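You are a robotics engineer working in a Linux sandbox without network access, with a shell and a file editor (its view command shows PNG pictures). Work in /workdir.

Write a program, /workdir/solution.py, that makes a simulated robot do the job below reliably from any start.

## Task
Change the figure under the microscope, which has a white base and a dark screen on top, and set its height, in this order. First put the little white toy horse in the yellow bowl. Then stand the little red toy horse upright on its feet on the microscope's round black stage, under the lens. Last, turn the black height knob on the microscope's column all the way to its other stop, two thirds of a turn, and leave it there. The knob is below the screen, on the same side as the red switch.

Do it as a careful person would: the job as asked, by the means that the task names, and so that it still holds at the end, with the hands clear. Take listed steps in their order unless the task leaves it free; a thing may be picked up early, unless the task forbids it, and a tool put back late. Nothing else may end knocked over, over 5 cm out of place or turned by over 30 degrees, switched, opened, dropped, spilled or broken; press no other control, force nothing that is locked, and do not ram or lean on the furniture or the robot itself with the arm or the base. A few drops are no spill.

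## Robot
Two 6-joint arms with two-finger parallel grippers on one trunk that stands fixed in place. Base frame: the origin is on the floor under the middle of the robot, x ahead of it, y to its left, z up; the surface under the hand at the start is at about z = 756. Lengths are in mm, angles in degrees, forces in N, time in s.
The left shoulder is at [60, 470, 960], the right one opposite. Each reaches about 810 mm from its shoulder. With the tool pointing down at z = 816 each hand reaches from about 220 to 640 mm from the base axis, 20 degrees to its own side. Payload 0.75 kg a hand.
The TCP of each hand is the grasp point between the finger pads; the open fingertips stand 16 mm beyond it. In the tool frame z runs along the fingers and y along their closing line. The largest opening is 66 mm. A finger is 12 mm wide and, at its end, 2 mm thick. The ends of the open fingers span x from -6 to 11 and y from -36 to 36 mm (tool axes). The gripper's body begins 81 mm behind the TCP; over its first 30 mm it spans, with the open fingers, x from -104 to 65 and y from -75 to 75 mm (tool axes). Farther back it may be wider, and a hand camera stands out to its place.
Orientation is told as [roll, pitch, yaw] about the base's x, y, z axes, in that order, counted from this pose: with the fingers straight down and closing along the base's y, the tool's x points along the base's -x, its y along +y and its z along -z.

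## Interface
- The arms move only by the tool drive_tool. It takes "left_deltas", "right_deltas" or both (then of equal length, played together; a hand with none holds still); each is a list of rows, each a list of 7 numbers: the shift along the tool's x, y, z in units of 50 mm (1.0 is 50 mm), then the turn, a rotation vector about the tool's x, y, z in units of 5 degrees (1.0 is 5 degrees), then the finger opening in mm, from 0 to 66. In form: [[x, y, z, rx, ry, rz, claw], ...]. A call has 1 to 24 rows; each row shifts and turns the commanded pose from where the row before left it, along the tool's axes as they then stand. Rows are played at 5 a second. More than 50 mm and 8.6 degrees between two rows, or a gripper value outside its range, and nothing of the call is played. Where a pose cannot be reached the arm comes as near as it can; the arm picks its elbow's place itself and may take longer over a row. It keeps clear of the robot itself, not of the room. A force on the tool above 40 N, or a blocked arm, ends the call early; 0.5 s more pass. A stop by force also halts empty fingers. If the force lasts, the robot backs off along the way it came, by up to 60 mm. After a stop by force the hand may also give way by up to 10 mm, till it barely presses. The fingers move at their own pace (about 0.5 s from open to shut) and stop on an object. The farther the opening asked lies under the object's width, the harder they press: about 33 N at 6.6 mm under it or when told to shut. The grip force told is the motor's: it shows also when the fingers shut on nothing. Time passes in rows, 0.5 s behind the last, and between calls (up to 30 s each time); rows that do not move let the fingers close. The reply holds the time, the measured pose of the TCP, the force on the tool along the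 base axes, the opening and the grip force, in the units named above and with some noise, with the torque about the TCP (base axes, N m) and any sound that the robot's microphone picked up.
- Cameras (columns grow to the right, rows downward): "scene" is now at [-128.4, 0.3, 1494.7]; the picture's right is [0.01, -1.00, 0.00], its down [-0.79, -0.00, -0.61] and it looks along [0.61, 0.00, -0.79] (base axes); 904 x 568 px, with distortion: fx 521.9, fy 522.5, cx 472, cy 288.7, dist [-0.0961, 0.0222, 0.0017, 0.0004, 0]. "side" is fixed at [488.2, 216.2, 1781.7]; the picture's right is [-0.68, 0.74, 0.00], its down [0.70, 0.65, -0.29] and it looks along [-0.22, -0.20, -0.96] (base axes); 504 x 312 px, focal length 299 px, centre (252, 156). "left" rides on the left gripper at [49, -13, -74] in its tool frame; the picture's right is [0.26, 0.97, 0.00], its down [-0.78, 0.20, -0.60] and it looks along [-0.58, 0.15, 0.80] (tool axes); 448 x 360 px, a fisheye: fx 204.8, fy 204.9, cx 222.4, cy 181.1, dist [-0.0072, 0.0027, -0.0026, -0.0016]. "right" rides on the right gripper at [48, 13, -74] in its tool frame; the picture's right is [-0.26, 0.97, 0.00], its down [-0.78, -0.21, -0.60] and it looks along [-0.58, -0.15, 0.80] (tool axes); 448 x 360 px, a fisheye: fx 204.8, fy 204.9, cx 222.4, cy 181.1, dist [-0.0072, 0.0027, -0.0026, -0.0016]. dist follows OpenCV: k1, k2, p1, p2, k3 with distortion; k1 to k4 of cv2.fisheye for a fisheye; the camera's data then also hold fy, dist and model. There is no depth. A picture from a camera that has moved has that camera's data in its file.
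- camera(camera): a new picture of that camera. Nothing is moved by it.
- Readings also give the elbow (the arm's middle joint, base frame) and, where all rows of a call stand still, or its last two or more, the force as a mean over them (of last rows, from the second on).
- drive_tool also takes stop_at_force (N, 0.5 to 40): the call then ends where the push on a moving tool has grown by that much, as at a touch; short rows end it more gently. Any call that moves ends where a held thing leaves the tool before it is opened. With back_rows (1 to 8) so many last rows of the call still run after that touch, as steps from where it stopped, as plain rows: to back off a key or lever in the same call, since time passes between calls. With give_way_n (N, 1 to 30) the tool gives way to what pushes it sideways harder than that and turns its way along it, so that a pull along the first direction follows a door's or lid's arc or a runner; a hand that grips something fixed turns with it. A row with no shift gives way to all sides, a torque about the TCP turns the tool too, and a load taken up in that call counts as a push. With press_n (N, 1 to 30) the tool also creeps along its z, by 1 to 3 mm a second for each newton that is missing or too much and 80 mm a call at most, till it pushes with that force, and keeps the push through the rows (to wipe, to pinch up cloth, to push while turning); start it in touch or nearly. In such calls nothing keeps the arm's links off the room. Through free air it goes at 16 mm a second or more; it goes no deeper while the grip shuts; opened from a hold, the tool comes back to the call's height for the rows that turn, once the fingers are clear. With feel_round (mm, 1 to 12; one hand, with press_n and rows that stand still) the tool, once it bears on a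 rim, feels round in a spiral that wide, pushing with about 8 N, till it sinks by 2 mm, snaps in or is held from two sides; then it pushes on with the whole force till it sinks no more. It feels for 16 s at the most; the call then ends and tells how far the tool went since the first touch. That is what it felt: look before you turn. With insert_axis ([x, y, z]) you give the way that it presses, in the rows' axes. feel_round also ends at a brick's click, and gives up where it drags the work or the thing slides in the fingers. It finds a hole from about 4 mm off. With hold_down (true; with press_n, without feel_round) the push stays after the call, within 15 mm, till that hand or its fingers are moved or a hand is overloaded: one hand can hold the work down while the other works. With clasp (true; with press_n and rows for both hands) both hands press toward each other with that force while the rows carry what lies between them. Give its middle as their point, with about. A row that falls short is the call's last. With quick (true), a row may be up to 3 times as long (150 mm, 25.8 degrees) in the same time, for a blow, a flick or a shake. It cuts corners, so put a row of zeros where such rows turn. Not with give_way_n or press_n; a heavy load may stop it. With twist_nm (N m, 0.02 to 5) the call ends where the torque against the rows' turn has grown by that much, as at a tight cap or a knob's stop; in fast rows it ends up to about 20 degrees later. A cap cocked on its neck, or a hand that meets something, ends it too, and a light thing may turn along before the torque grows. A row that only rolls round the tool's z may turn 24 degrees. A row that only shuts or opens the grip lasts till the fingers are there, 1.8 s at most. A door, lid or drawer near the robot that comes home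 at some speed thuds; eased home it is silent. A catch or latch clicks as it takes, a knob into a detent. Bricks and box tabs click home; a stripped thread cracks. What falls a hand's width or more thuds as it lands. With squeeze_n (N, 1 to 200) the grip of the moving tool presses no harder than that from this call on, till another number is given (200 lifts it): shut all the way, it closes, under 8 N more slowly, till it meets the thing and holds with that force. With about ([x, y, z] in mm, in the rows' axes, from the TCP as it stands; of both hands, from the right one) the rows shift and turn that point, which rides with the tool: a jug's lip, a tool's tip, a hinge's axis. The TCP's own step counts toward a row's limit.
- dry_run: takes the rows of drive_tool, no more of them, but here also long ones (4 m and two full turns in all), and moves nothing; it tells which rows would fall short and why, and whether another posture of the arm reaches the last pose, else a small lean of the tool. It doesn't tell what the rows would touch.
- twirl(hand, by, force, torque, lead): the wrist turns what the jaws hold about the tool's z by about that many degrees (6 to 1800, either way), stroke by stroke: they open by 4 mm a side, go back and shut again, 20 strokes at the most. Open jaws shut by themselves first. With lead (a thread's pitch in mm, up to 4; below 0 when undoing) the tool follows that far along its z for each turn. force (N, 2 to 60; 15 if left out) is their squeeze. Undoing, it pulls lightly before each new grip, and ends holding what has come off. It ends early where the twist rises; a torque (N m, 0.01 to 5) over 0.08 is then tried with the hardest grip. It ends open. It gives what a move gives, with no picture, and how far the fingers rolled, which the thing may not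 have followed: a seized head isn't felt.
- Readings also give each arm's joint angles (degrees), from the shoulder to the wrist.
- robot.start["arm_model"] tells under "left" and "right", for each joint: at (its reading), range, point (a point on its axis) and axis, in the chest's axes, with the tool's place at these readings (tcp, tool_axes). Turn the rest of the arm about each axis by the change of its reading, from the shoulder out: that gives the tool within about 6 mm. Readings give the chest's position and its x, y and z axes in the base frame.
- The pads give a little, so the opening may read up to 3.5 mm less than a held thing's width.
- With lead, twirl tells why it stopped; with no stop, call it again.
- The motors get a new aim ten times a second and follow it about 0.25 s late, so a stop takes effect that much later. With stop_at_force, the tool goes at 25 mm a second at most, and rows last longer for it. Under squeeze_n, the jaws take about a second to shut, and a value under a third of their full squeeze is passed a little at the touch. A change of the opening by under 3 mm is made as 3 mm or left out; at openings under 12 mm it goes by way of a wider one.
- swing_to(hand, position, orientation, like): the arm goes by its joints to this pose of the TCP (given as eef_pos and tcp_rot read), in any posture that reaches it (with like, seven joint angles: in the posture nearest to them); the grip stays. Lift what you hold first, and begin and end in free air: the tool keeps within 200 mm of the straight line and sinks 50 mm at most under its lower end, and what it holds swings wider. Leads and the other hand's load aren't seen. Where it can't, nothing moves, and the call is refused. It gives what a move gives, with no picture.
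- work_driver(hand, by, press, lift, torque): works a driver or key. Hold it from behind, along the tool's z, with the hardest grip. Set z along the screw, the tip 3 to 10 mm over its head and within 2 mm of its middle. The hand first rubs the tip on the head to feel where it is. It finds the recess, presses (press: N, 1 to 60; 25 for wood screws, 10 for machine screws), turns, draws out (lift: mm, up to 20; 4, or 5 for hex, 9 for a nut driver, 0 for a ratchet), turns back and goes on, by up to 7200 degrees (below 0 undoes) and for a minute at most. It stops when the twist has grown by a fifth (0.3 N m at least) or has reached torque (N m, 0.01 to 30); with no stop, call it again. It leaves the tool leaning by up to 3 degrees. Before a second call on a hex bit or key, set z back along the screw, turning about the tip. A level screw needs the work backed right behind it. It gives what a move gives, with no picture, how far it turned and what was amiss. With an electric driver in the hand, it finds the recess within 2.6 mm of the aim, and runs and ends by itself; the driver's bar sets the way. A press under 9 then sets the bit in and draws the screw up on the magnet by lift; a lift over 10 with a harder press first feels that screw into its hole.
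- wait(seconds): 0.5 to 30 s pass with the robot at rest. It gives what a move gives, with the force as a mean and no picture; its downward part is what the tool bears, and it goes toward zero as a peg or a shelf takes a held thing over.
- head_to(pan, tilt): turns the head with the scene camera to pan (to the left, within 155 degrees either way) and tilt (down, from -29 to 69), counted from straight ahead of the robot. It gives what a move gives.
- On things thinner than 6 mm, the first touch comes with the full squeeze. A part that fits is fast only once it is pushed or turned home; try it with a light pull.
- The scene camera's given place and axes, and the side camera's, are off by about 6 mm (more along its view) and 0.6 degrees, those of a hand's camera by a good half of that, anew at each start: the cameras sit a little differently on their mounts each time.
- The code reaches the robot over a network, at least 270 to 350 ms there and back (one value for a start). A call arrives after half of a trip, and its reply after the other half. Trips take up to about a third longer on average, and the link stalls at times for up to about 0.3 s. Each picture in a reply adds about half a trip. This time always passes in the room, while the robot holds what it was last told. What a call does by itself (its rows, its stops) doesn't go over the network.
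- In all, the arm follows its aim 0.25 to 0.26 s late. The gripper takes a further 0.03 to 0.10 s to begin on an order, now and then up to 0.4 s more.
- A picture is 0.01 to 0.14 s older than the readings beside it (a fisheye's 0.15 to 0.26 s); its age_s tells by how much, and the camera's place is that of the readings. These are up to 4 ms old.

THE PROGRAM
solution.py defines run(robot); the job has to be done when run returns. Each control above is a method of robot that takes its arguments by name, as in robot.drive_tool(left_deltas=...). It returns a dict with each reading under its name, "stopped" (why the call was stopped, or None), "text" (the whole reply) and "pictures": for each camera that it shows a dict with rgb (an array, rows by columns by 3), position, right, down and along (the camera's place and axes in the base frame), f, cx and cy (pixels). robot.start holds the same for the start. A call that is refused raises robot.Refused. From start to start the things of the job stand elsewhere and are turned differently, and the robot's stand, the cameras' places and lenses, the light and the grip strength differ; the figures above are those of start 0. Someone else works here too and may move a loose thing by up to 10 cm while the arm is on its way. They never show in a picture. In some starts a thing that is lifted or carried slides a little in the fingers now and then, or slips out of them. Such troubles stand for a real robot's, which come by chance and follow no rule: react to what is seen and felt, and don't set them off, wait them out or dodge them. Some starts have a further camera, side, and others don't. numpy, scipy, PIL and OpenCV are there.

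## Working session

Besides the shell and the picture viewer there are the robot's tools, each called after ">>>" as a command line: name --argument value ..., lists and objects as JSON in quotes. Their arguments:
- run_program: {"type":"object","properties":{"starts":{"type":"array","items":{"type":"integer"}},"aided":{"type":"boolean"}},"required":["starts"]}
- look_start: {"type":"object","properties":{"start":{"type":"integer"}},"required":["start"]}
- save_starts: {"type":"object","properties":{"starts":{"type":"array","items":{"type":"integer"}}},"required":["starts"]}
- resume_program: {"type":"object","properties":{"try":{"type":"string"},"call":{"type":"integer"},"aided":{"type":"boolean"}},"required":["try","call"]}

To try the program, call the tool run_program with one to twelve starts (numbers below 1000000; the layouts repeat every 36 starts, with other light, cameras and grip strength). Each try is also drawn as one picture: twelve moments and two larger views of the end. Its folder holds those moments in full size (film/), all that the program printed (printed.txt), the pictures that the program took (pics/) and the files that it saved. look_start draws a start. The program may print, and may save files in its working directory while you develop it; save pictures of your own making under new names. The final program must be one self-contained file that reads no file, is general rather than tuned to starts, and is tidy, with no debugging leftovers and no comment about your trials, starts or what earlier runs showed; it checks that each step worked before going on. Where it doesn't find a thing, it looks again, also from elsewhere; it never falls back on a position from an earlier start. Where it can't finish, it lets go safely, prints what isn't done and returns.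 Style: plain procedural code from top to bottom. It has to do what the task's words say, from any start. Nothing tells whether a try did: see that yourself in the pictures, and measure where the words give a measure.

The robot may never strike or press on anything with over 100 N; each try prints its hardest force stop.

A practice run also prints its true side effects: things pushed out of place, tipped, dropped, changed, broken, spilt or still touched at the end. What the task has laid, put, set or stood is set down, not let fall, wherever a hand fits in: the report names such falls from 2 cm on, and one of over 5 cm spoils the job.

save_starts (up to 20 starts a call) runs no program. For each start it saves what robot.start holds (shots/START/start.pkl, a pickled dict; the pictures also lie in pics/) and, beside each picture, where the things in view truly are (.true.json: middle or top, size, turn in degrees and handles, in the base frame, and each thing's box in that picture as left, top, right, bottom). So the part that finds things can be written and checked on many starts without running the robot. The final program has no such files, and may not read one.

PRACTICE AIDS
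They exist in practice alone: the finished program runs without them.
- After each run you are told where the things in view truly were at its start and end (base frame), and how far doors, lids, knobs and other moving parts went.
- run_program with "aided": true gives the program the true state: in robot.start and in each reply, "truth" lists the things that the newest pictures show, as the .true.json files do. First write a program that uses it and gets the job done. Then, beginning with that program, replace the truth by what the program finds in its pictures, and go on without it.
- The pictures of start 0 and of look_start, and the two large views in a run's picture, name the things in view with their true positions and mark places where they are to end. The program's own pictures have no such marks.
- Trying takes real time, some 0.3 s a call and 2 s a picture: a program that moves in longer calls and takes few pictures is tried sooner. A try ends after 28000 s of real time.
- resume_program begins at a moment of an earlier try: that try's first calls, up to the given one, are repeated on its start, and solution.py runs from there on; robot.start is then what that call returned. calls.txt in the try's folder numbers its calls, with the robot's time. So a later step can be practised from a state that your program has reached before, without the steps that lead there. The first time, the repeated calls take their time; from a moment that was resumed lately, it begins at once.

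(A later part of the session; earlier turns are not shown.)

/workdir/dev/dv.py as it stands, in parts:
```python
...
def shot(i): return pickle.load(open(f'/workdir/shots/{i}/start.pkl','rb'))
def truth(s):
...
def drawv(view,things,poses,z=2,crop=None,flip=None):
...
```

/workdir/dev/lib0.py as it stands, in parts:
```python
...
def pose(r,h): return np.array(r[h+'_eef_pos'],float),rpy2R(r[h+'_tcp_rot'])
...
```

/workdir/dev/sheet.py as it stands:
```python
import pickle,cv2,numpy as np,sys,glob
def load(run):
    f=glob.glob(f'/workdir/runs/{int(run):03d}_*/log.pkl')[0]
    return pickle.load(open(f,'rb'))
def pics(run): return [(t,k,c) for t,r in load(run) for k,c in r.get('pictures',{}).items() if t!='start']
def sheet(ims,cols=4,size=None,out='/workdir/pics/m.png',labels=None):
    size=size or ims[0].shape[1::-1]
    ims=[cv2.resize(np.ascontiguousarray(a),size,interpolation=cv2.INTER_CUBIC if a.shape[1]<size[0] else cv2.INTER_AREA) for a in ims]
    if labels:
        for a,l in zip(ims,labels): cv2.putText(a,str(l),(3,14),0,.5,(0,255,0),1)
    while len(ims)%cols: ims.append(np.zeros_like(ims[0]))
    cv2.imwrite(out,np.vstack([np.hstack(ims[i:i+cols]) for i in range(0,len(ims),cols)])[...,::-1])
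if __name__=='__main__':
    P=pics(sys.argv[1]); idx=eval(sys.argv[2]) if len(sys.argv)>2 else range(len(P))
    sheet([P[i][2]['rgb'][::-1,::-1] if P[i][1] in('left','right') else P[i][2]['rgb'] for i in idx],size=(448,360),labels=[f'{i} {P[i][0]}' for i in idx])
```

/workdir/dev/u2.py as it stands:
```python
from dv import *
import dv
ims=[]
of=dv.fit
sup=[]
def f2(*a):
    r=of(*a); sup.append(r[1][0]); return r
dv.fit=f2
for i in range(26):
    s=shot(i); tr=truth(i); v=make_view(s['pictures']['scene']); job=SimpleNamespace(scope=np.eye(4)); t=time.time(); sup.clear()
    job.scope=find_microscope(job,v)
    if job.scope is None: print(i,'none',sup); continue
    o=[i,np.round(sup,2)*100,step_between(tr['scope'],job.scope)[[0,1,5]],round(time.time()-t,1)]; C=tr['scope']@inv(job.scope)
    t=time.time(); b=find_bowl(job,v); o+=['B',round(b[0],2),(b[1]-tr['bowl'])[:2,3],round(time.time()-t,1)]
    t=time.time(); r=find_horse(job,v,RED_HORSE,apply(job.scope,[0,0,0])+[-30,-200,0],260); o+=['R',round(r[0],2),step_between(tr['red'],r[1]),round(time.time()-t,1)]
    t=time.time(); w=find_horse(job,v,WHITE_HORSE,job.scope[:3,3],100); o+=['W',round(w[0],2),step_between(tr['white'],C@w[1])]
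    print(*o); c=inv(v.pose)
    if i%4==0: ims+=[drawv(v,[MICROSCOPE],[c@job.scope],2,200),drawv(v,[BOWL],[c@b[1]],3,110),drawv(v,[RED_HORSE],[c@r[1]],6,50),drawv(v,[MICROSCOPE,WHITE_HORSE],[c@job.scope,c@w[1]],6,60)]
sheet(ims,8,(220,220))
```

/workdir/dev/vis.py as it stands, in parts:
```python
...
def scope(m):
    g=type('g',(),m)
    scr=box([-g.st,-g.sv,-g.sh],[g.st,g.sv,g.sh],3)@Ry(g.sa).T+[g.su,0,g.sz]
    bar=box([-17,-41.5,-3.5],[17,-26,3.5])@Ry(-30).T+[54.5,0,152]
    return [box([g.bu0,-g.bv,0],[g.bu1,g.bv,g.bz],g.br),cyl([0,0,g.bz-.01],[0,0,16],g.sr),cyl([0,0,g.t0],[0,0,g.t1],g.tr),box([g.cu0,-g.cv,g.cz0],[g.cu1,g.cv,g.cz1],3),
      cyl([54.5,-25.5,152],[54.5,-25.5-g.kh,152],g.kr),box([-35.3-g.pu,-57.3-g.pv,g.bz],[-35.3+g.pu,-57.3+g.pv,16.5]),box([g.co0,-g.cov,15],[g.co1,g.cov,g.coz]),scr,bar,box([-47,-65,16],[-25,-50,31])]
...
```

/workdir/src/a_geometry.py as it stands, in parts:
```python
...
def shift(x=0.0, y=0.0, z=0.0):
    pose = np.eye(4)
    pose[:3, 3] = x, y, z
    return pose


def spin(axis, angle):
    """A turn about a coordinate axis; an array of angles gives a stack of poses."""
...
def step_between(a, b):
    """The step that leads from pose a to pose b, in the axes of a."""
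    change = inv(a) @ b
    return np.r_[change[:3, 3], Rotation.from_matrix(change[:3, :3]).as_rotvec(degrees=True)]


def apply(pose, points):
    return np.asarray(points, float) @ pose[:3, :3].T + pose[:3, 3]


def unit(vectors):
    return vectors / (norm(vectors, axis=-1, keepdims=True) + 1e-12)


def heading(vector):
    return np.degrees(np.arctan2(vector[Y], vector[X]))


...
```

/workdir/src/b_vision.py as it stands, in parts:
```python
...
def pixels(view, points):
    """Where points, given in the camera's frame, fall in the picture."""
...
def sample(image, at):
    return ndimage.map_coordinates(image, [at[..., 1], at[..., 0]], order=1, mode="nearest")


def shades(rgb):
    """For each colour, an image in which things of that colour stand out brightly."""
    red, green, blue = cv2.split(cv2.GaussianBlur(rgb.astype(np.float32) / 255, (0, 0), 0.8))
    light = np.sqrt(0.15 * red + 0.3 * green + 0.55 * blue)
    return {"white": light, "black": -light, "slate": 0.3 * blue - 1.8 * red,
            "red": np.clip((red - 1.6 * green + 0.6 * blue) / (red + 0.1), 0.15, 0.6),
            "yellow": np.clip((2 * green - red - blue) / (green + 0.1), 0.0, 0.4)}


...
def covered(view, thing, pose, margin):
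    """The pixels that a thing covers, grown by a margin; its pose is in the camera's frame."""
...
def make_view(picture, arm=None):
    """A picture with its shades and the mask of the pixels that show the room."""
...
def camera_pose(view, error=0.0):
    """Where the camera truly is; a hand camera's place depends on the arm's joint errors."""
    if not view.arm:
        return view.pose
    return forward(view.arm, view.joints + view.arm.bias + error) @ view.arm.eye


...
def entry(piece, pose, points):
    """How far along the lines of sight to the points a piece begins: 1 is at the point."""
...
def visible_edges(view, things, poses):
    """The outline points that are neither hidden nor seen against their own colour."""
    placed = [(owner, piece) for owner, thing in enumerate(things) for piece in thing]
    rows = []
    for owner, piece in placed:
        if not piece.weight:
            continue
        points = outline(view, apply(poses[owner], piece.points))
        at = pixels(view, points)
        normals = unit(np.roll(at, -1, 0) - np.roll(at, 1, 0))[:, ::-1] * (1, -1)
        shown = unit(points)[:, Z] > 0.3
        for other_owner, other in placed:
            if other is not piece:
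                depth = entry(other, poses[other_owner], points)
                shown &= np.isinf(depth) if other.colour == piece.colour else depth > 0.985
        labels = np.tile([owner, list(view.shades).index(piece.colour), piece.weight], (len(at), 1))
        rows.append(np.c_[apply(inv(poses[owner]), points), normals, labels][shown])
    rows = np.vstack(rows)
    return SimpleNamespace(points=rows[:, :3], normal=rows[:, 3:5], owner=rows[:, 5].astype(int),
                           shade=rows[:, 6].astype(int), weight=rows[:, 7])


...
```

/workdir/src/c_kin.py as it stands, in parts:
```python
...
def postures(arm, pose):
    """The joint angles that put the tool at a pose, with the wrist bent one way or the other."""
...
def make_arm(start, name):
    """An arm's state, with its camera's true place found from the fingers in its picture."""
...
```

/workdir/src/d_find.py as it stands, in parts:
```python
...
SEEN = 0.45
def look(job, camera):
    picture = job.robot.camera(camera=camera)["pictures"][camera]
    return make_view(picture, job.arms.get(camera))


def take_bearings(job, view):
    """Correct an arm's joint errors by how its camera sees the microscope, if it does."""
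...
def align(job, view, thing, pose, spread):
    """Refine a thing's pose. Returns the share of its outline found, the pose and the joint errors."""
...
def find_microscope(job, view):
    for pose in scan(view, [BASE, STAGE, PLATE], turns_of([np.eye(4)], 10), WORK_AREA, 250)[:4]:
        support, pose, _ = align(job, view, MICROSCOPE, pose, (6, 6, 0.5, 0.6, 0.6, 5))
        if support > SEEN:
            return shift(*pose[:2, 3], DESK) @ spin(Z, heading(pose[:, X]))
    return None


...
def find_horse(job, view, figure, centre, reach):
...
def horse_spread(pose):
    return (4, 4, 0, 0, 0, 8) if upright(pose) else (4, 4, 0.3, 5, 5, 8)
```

View /workdir/pics/m.png

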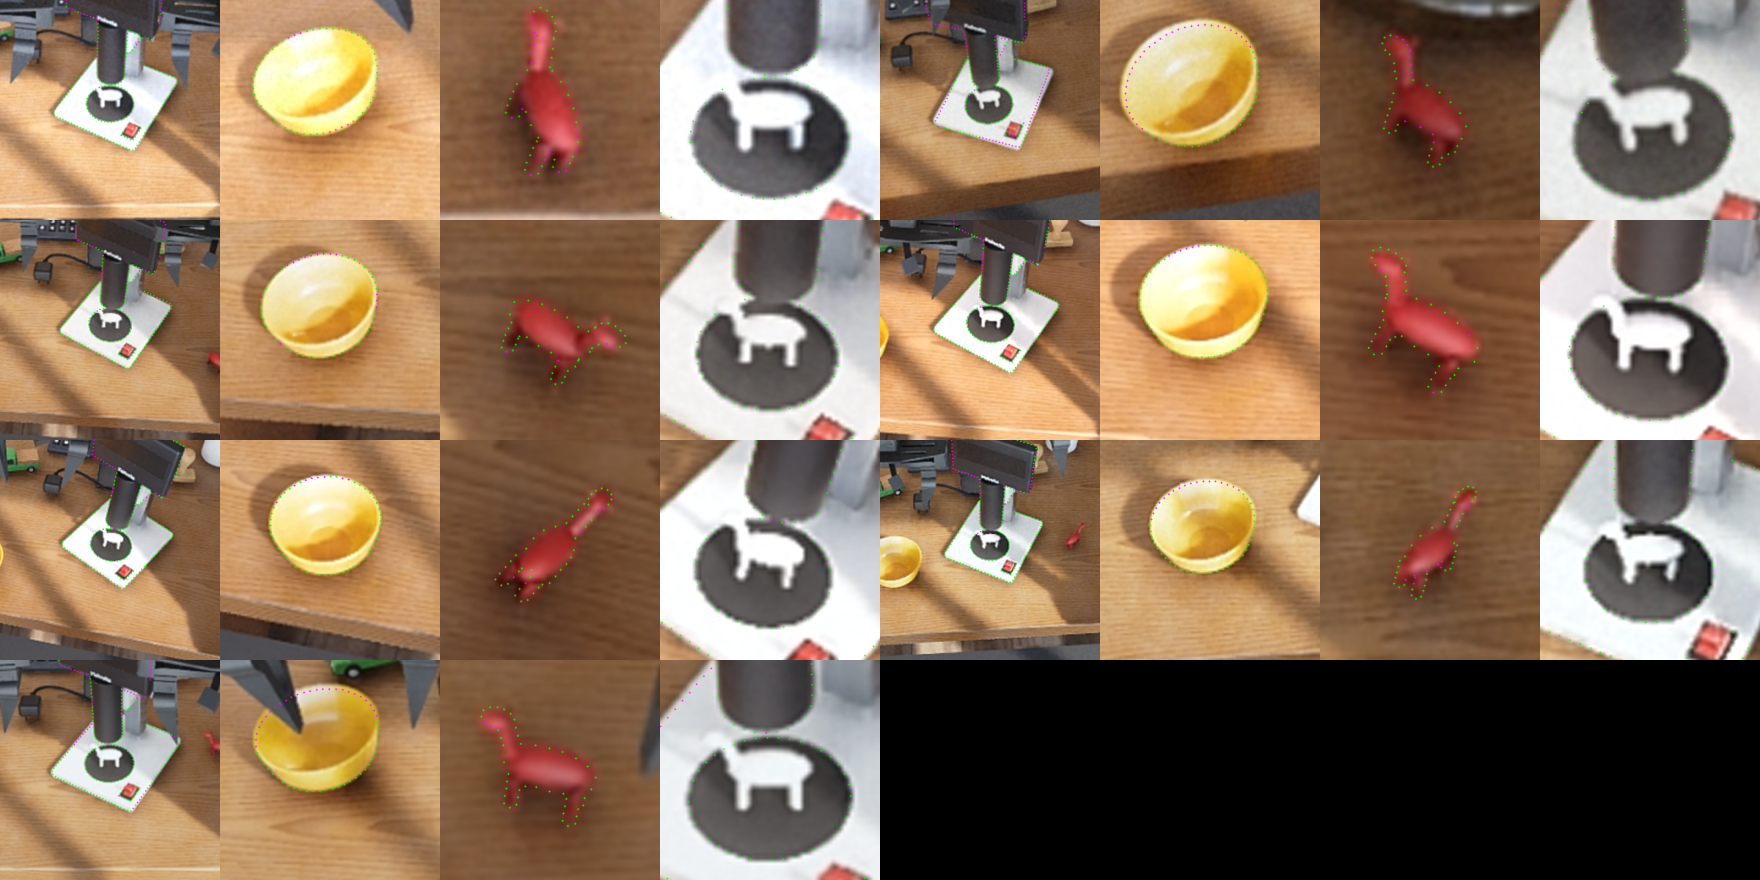

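```bash
cd /workdir/dev; cat > u3.py <<'E'
from dv import *
ims=[]
def fe(rgb):
    r,g,b=cv2.split(cv2.GaussianBlur(rgb.astype(np.float32)/255,(0,0),.8))
    F=[(2*g-r-b)/(g+.1)*1.5+.2,(g-b)/(abs(np.maximum(r,g)-b)+.06),(g-.7*r-.3*b)/(g+.1)*2+.5,np.sqrt(g)*(g-b)/(abs(np.maximum(r,g)-b)+.06)]
    return [rgb]+[np.repeat((np.clip(f,0,1)*255).astype(np.uint8)[...,None],3,2) for f in F]
for i in (0,1,4,8,11,20,24,3):
    s=shot(i); tr=truth(i); v=make_view(s['pictures']['scene']); u=pixels(v,apply(inv(v.pose)@tr['bowl'],[0,0,25]))
    ims+=fe(cv2.getRectSubPix(v.picture['rgb'],(130,130),tuple(map(float,u))))
for i in (1,4,20,7):
    s=shot(i); tr=truth(i); v=make_view(s['pictures']['left']); u=pixels(v,apply(inv(v.pose)@tr['bowl'],[0,0,25]))
    ims+=fe(cv2.getRectSubPix(v.picture['rgb'],(130,130),tuple(map(float,u))))
sheet(ims,10,(170,170))
E
python u3.py
```

```text
(no output)
```

View /workdir/pics/m.png

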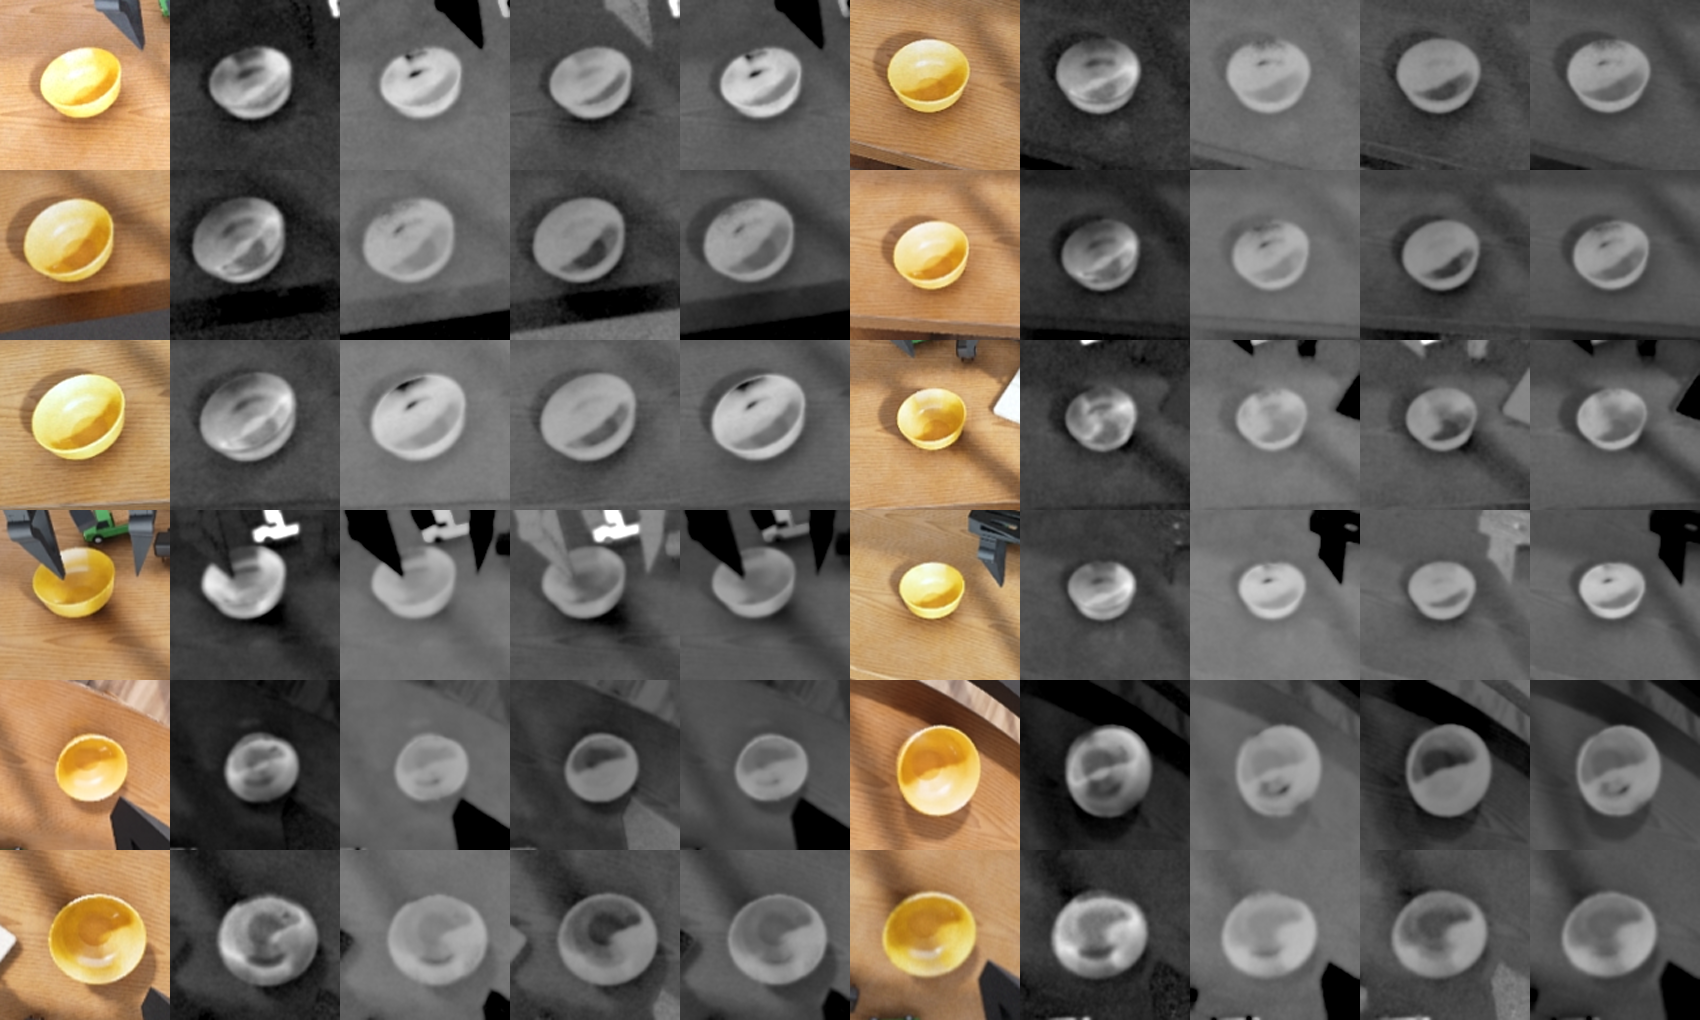

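```bash
cd /workdir/src; python - <<'E'
import re
def sub(f,a,b):
    s=open(f).read(); assert a in s,(f,a); open(f,'w').write(s.replace(a,b))
sub('b_vision.py','''    return {"white": light, "black": -light, "slate": 0.3 * blue - 1.8 * red,''','''    hue = (np.minimum(red, green) - blue) / (abs(np.maximum(red, green) - blue) + 0.06)
    return {"white": light, "black": -light, "slate": 0.3 * blue - 1.8 * red,''')
sub('b_vision.py','''np.clip((2 * green - red - blue) / (green + 0.1), 0.0, 0.4)}''','''np.maximum(hue * np.sqrt(green), 0.25)}''')
sub('b_vision.py','''        shown = unit(points)[:, Z] > 0.3
        for other_owner, other in placed:
            if other is not piece:
                depth = entry(other, poses[other_owner], points)
                shown &= np.isinf(depth) if other.colour == piece.colour else depth > 0.985
''','''        nearest, alike = np.full(len(at), np.inf), np.zeros(len(at), bool)
        for other_owner, other in placed:
            if other is not piece:
                depth = entry(other, poses[other_owner], points)
                alike[depth < nearest] = other.colour == piece.colour
                nearest = np.minimum(nearest, depth)
        shown = (unit(points)[:, Z] > 0.3) & (nearest > 0.985) & ~alike
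''')
sub('d_find.py','''(6, 6, 0.5, 0.6, 0.6, 5))
        if support > SEEN:
            return shift(*pose[:2, 3], DESK) @ spin(Z, heading(pose[:, X]))''','''(8, 8, 8, 0.6, 0.6, 5))
        if support > SEEN:
            sight = pose[:3, 3] - camera_pose(view)[:3, 3]
            on_desk = pose[:3, 3] + sight * (DESK - pose[Z, 3]) / sight[Z]
            return shift(*on_desk) @ spin(Z, heading(pose[:, X]))''')
open('d_find.py','a').write('''MAP_CORNER, MAP_CELL, MAP_SHAPE = np.array([200, -700, DESK]), 10.0, (70, 140, 30)


def map_clutter(job, view):
    """Distances to whatever may stand on the desk, beside or behind the microscope."""
    red, _, blue = cv2.split(cv2.GaussianBlur(view.picture["rgb"].astype(np.float32), (0, 0), 1.5))
    cells = MAP_CORNER + MAP_CELL * np.moveaxis(np.indices(MAP_SHAPE), 0, -1)
    at = pixels(view, apply(inv(view.pose), cells))
    warmth = sample((red - blue) / (red + 30), at)
    strange = warmth < 0.5 * np.median(warmth[:40, 30:-30, 0])
    known = sample(np.float32(covered(view, MICROSCOPE, inv(view.pose) @ job.scope, 6)), at[:, :, :1]) > 0
    standing = np.cumprod(strange & ~known & (cells[..., X] > job.scope[X, 3]), axis=Z)
    return (ndimage.distance_transform_edt(standing == 0) - 0.5) * MAP_CELL


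''')
E
cat >> ../dev/dv.py <<'E'
def sub(f,a,b):
    f='/workdir/src/'+f; s=open(f).read(); assert s.count(a)==1,(f,s.count(a),a); open(f,'w').write(s.replace(a,b))
E
cat > ../dev/ed.py <<'E'
def sub(f,a,b):
    import glob
    f=glob.glob('/workdir/src/'+f+'*')[0]; s=open(f).read(); assert s.count(a)==1,(f,s.count(a),a); open(f,'w').write(s.replace(a,b))
E
cd ../dev; python u2.py | cut -c1-230; cat > u4.py <<'E'
from dv import *
ims=[]
for run,i,st in ((3,0,0),(4,0,0),(5,0,2),(5,22,2),(-1,0,4),(-1,0,17),(-1,0,13),(-1,0,22)):
    v=make_view(pics(run)[i][2] if run>0 else shot(st)['pictures']['scene']); job=SimpleNamespace(scope=np.eye(4)); job.scope=find_microscope(job,v); t=time.time(); D=map_clutter(job,v); print(time.time()-t)
    H=(D<0).sum(2)[::-1,::-1]; cells = MAP_CORNER + MAP_CELL/4 * np.moveaxis(np.indices((280,560,1)), 0, -1); at=np.float32(pixels(v,apply(inv(v.pose),cells))[::-1,::-1,0])
    im=cv2.remap(v.picture['rgb'],at[...,0],at[...,1],1); H=cv2.resize(np.uint8(H),(560,280),interpolation=0); im[H>0]=im[H>0]//2+cv2.applyColorMap(H*8,cv2.COLORMAP_JET)[H>0][:,::-1]//2; ims.append(im)
sheet(ims,3)
E
python u4.py
```

```text
0 [87.] [-1.8 -0.2  0.3] 0.4 B 0.96 [-8.3 -3.3] 0.4 R 0.7 [ 1.1 -0.4  0.   0.   0.  -4.6] 2.0 W 1.0 [-0.9 -0.3  0.   0.   0.   1.3]
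1 [90.] [-2.1  9.4  0.3] 0.3 B 1.0 [1.9 8.3] 0.3 R 0.86 [-7.6  7.2  0.   0.   0.   0.6] 1.9 W 1.0 [ 0.1 -0.4  0.   0.   0.   0.2]
2 [89.] [ 4.  -6.9 -0.1] 0.3 B 0.82 [-0.4 -5.9] 0.3 R 0.91 [-9.6 -3.7  0.   0.   0.   0. ] 1.8 W 1.0 [ -0.2 -11.5 -12.   90.5  -0.8  -0.2]
3 [87.] [-2.3  1.1  0.4] 0.3 B 1.0 [-2.9  2.6] 0.3 R 0.87 [ 1.4 -0.4  0.   0.   0.  -2.2] 1.6 W 1.0 [ 0.1 -0.8  0.   0.   0.   0.6]
4 [85.] [ 9.2 12.9 -0.1] 0.2 B 0.5 [12.6 12. ] 0.3 R 0.75 [ 9.3 -6.3  0.   0.   0.   1.4] 1.7 W 1.0 [-0.2 -0.4  0.   0.   0.   0.1]
5 [86.] [ 5.2 -2.8 -0.7] 0.2 B 1.0 [ 4.7 -3.5] 0.3 R 0.72 [ 2.6  4.   0.   0.   0.  -1.2] 1.6 W 1.0 [ 0.2 -0.1  0.   0.   0.   2.1]
6 [93.] [ 6.9 15.1  0.9] 0.3 B 1.0 [ 8.9 11.1] 0.3 R 0.73 [-18.5  -0.3   0.    0.    0.    9.4] 1.5 W 1.0 [-0.  -0.2  0.   0.   0.   0.8]
7 [85.] [0.4 2.6 0.5] 0.3 B 1.0 [-1.9 -0.7] 0.3 R 0.85 [-0.6 -7.8  0.   0.   0.   0. ] 1.8 W 1.0 [ 0.  -0.2  0.   0.   0.   0.9]
8 [84.] [-11.7  -3.1   0.2] 0.2 B 1.0 [-10.7  -2. ] 0.3 R 0.89 [  2.1 -10.2   0.    0.    0.   -1. ] 1.6 W 1.0 [ 0.2 -1.   0.   0.   0.   6. ]
9 [88.] [-2.1 -9.6  0.4] 0.2 B 1.0 [-10.2  -9. ] 0.3 R 0.86 [   6.2   -5.2    0.    -0.    -0.  -175. ] 1.7 W 1.0 [ 0.4 -0.4  0.   0.   0.   1.9]
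10 [86.] [-2.9  0.9  0.1] 0.2 B 0.96 [-4.9  1.3] 0.3 R 0.76 [-1.  -0.3  0.   0.   0.   0.8] 1.7 W 1.0 [0.3 0.  0.  0.  0.  1.1]
11 [89.] [ 1.9  0.9 -0.1] 0.3 B 1.0 [2.1 1. ] 0.3 R 0.95 [-3.  -1.8  0.   0.   0.   2.4] 1.9 W 1.0 [ 0.3 -0.5  0.   0.   0.  -0.1]
12 [88.] [ 5.7 -3.7 -0.2] 0.3 B 1.0 [ 4.3 -7.5] 0.4 R 0.96 [-2.  -1.2  0.   0.   0.  -6.4] 1.9 W 1.0 [ -0.1 -11.3 -12.   90.6  -0.    0.9]
13 [86.] [ -4.4 -12.2   0. ] 0.2 B 1.0 [-12.7 -11.8] 0.3 R 0.77 [ 5.7  7.7  0.   0.   0.  -1.6] 1.7 W 1.0 [  0.5 -11.2 -12.   90.7   0.5   0.1]
14 [87.] [-14.2  -2.9  -0.3] 0.2 B 1.0 [-13.7   2.6] 0.3 R 0.89 [ 1.1 15.2  0.   0.   0.   0.5] 1.7 W 1.0 [-1.  -0.3  0.   0.   0.   0.4]
15 [84.] [-8.4 -3.5 -0. ] 0.3 B 1.0 [-5.8 -2.1] 0.3 R 0.87 [  3.2 -11.1   0.    0.    0.   -0.8] 1.7 W 1.0 [-0.4 -0.5  0.   0.   0.  -9.2]
16 [82.] [ 2.9 -7.4  0.1] 0.2 B 1.0 [-2.  -8.9] 0.3 R 0.88 [   6.5   -6.5   -0.5 -109.3   -2.1 -136.4] 1.7 W 1.0 [ 0.1 -0.3  0.   0.   0.   0.5]
17 [90.] [-12.4 -11.1   0.2] 0.3 B 0.94 [-18.7  -9.8] 0.3 R 1.0 [12.1  5.4  0.   0.   0.  -1. ] 1.8 W 1.0 [ 0.3 -0.5  0.   0.   0.  -0. ]
18 [81.] [-14.1  -8.    0.3] 0.3 B 0.93 [-20.6  -7.1] 0.3 R 0.87 [ -6.4 -11.5   0.    0.    0.    0.2] 1.9 W 1.0 [ 0.4 -0.6  0.   0.   0.   0.9]
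19 [83.] [-2.4  5.6  0.7] 0.2 B 1.0 [-2.3  6.5] 0.3 R 0.82 [ 1.2 -5.2  0.   0.   0.   3.2] 1.7 W 1.0 [  0.  -10.8 -12.   90.4  -0.6   0.5]
20 [84.] [-1.   0.4 -0.3] 0.3 B 1.0 [0.6 1.4] 0.3 R 0.81 [-2.5 -0.9  0.   0.   0.   1.3] 1.7 W 1.0 [ 0.2 -0.6  0.   0.   0.   0.2]
21 [87.] [9.1 5.3 0.3] 0.3 B 1.0 [ 8.5 -0.6] 0.3 R 0.87 [-8.9  9.2  0.   0.   0.   4.4] 1.9 W 1.0 [-0.2  0.1  0.   0.   0.  -8.3]
22 [88.] [-8.6 -2.2 -0.4] 0.3 B 1.0 [-7.   3.4] 0.3 R 0.79 [-6.6 -8.   0.   0.   0.   1.2] 1.7 W 1.0 [  0.1 -11.3 -12.   90.2   0.4   1.6]
23 [84.] [1.5 4.1 0.2] 0.3 B 0.98 [2.5 6.5] 0.3 R 0.92 [-1.4  4.2  0.   0.   0.   2.3] 1.9 W 1.0 [ 0.1 -0.6  0.   0.   0.   0.4]
24 [84.] [ 3.7 10.7 -0.4] 0.3 B 0.56 [ 8.5 10.4] 0.3 R 0.94 [ 5.7 -5.2  0.   0.   0.  -8.6] 2.0 W 1.0 [-0.2 -0.8  0.   0.   0.  -0.5]
25 [82.] [3.8 5.6 0.4] 0.2 B 1.0 [3.5 0.8] 0.3 R 0.96 [-9.2  4.1  0.   0.   0.   8.1] 1.7 W 1.0 [  0.1 -11.  -12.   90.8  -0.3  -1.3]
0.04200577735900879
0.041065216064453125
0.038214683532714844
0.03841996192932129
0.040740251541137695
0.042052507400512695
0.04273033142089844
0.03899431228637695
```

View /workdir/pics/m.png

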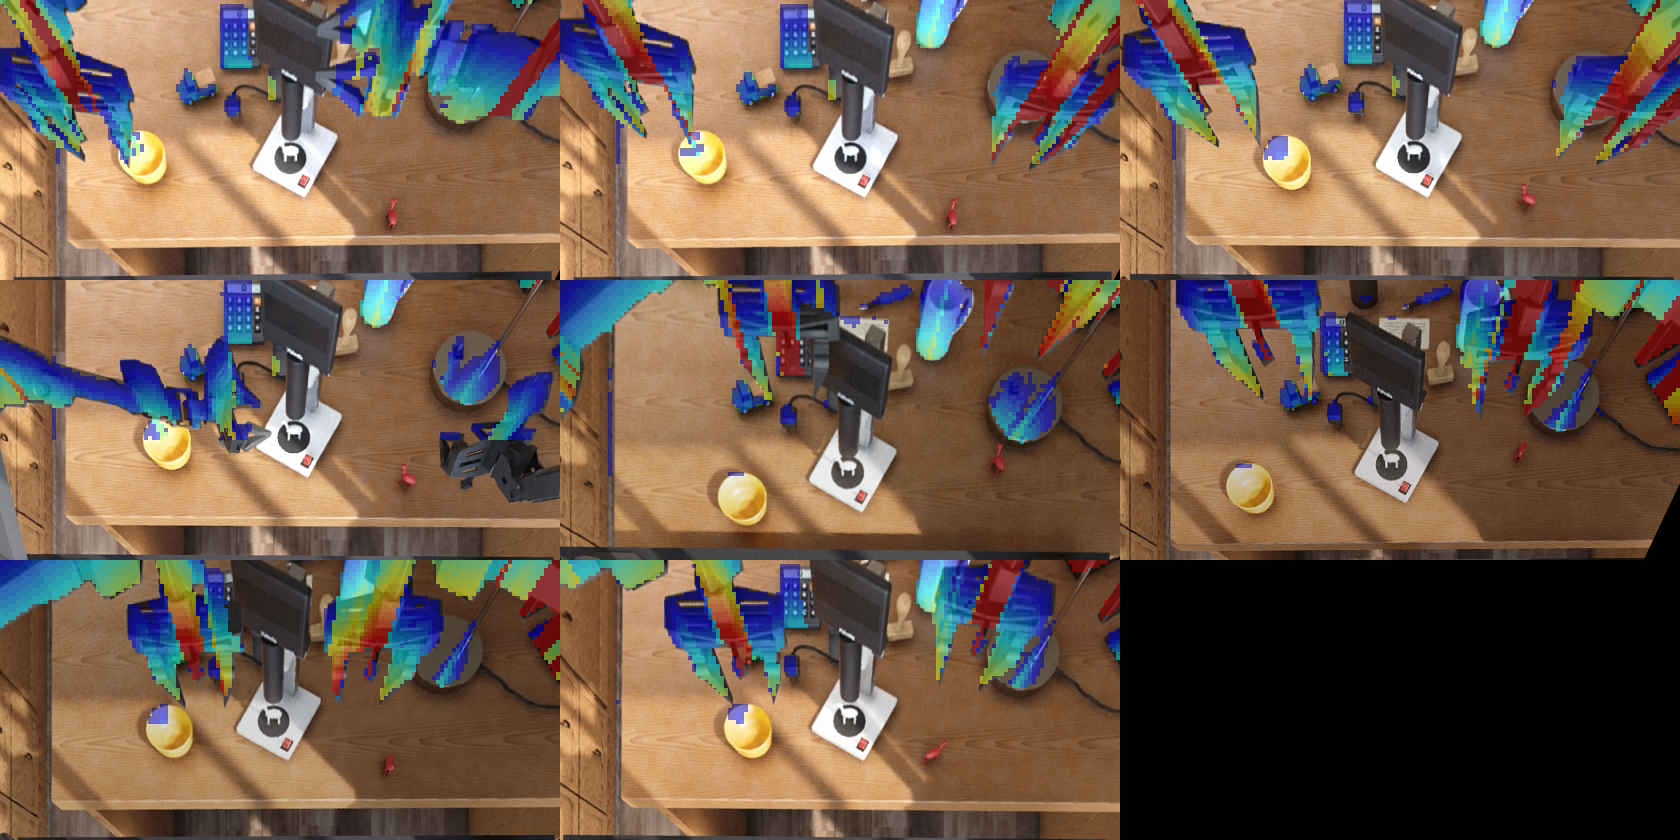

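```bash
cd /workdir/dev; cat > u5.py <<'E'
from dv import *
import dv
of=dv.fit; sup=[]
def f2(*a):
    r=of(*a); sup.append(int(100*r[1][0])); return r
dv.fit=f2
ims=[]
for run,st,idx in ((5,2,range(1,22)),(4,0,range(1,12))):
    s=load(run)[0][1]; P=pics(run); job=SimpleNamespace(scope=np.eye(4),arms={h:make_arm(s,h) for h in('left','right')}); v=make_view(P[0][2]); job.scope=find_microscope(job,v); tr=truth(st); C=job.scope@inv(tr['scope'])
    for i in idx:
        t,h,c=P[i]; a=job.arms[h]; a.bias=np.zeros(6); a.doubt=1; v=make_view(c); a.joints=postures(a,v.pose@inv(a.mount))[int(h=='right' and (run==5 or i>5))]; v=make_view(c,a); sup.clear(); t0=time.time()
        ok=take_bearings(job,v); o=[t,list(sup),a.bias,round(time.time()-t0,1)]; th=[MICROSCOPE]; po=[job.scope]
        if t[0] in 'hl':
            fig,w=(RED_HORSE,C@tr['red']) if t[0]=='h' else (WHITE_HORSE,C@tr['white']); sup.clear(); t0=time.time()
            if camera_pose(v)[2,3]>756+100: r=find_horse(job,v,fig,w[:3,3],50)
            else: r=align(job,v,fig,w,horse_spread(w))
            a.bias+=r[2]; o+=['H',list(sup),step_between(w,r[1]),r[2],round(time.time()-t0,1),round(camera_pose(v)[2,3]-756)]; th.append(fig); po.append(r[1])
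        print(*o); ims.append(drawv(v,th,[inv(camera_pose(v))@p for p in po],*((3,130) if len(th)>1 else (1,))))
sheet(ims,8,(240,220))
E
python u5.py
```

```text
m60_25_150 [81] [ 0.1 -2.2  3.8  3.8 -5.5 -0.4] 0.4
m60_25_70 [79] [ 0.2 -1.9  4.   4.5 -5.7 -0.9] 0.4
m30_25_120 [81] [ 0.9 -1.6  3.1  2.3 -6.4  2.4] 0.3
m0_25_120 [85] [ 0.7 -1.7  3.4  1.2 -5.5  3.7] 0.3
m0_25_50 [90] [ 0.4 -2.1  4.1  0.8 -5.3  4.1] 0.5
m-20_25_100 [85] [ 0.5 -2.8  5.5  1.3 -4.7  4.6] 0.4
k60_10_130 [62] [-1.1 -2.4  2.5 -0.2 -4.4  2.4] 0.3
k60_0_80 [64] [-0.9 -0.6  3.   1.3 -7.7  0.3] 0.3
k60_0_40 [73] [-0.6 -1.8  3.8  1.5 -6.3  0.5] 0.3
k85_0_60 [57] [-1.  -1.6  3.   0.2 -6.1  0.2] 0.3
k80_20_80 [73] [-0.4 -2.8  4.   1.6 -4.2  1. ] 0.4
k40_0_80 [77] [ 0.1 -1.5  3.5  1.9 -6.8  1.4] 0.3
h40_35_50 [74] [-1.3 -0.9  2.9  1.4 -6.3  1. ] 0.2 H [91] [ 1.3  0.6  0.   0.   0.  -1.4] [-0.  -0.   0.   0.  -0.  -0.1] 0.3 78
h11_35_50 [55] [-0.2 -0.5  1.6  1.2 -5.4  2.9] 0.2 H [74] [ 5.2 -0.8  0.   0.   0.  -3.4] [ 0.  -0.   0.1 -0.  -0.1 -0.1] 0.3 76
h-20_35_50 [28, 28, 25] [ 0.9 -1.7  1.8  3.8 -5.4  1.2] 0.5 H [94] [ 2.5 -2.9  0.   0.   0.  -0.5] [ 0.9 -1.7  1.8  3.8 -5.4  1.2] 0.2 80
h-50_35_50 [5, 5, 18] [ 0.1 -1.3  1.3  3.6 -5.8  1.8] 0.2 H [97] [ 2.  -1.2  0.   0.   0.  -0.7] [ 0.1 -1.3  1.3  3.6 -5.8  1.8] 0.2 77
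l-80_45_200 [68] [-0.8  0.7 -1.3  3.9 -0.  -2.2] 0.3 H [97, 70, 77, 93, 67] [-0.1 -0.1  0.   0.   0.  -0.5] [-0.  0. -0.  0.  0. -0.] 2.0 232
l-90_25_150 [72] [-0.9  0.5 -1.4  3.8 -0.  -1.8] 0.3 H [57, 100, 72, 65, 48] [-0.3 -0.3  0.   0.   0.  -0.3] [-0.  0. -0.  0.  0. -0.] 2.3 126
l-90_25_80 [75] [-1.   0.5 -1.5  3.6 -0.1 -1.7] 0.4 H [95] [-0.7 -0.2  0.   0.   0.  -0.2] [ 0.  0. -0.  0.  0. -0.] 0.5 87
l-90_25_55 [80] [-1.   0.4 -1.5  3.4 -0.1 -1.6] 0.3 H [96] [-1.1 -0.2  0.   0.   0.  -0.1] [ 0.  0. -0.  0.  0. -0.] 0.5 67
l-75_25_70 [76] [-1.1  0.3 -1.3  3.  -0.5 -1.4] 0.3 H [84] [-1.  -0.4  0.   0.   0.  -0.7] [ 0.  0. -0.  0.  0. -0.] 0.5 58
h10_90_120 [23, 23, 25] [-0.9 -0.   0.   1.1  0.   1.8] 0.6 H [92, 78, 66, 64, 72] [ 1.6 -5.   0.   0.   0.   2. ] [-0.9 -0.   0.   1.1  0.   1.8] 1.7 226
h10_90_40 [19, 19, 33] [-0.7 -0.1 -0.1  1.7  0.3  0. ] 0.6 H [94, 63, 64, 91, 58] [-1.3  0.9  0.   0.   0.   4.2] [-0.7 -0.1 -0.1  1.7  0.3  0. ] 1.9 150
h55_90_35 [86] [-1.5  0.4 -0.2  3.9  0.3  2. ] 0.2 H [88, 48, 46, 88, 63] [-2.3  1.8  0.   0.   0.  -0.4] [-0.  -0.  -0.  -0.   0.1  0. ] 2.0 141
h100_90_35 [79] [-1.3  0.3 -0.   3.8  0.2  2.3] 0.2 H [84, 84, 30, 25, 28] [-1.6  1.3  0.   0.   0.   0. ] [-0.  -0.  -0.  -0.   0.1  0. ] 2.1 138
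h100_70_35 [75] [-1.1  0.3 -0.1  4.   0.5  2.1] 0.2 H [59, 69, 77, 47, 42] [-1.7  1.4  0.   0.   0.   0.1] [-0.  -0.  -0.  -0.1  0.1  0.1] 2.2 112
h100_50_35 [65] [-1.   0.4 -0.   4.2 -0.5  1.6] 0.2 H [57] [-0.7  0.2  0.   0.   0.   5.3] [-0.  -0.   0.  -0.  -0.   0.1] 0.4 86
h100_35_40 [57] [-1.5  0.7  0.4  4.1 -1.2  1.6] 0.2 H [33] [-4.4 -4.1  0.   0.   0.   0.9] [ 0.  -0.   0.   0.  -0.1  0.2] 0.3 57
h70_35_40 [64] [-1.3  0.4  0.6  4.2 -1.3  1.7] 0.2 H [59] [-6.3 -0.2  0.   0.   0.   2.3] [ 0. -0. -0. -0.  0.  0.] 0.3 53
h40_35_45 [60] [-0.5  0.1 -0.2  4.  -0.9  3.1] 0.2 H [92] [-1.4  4.6  0.   0.   0.   0.5] [-0.  -0.1 -0.   0.   0.1 -0. ] 0.4 59
h11_35_50 [69] [-0.7  0.1 -0.3  3.7 -0.9  3. ] 0.2 H [86] [-1.1  3.4  0.   0.   0.   0.7] [-0.  -0.1 -0.  -0.   0.1 -0. ] 0.4 61
h11_35_100 [82] [-0.7  0.4 -0.1  4.  -1.1  2.5] 0.2 H [87] [-2.5  2.   0.   0.   0.   0.4] [-0. -0. -0. -0.  0. -0.] 0.3 91
```

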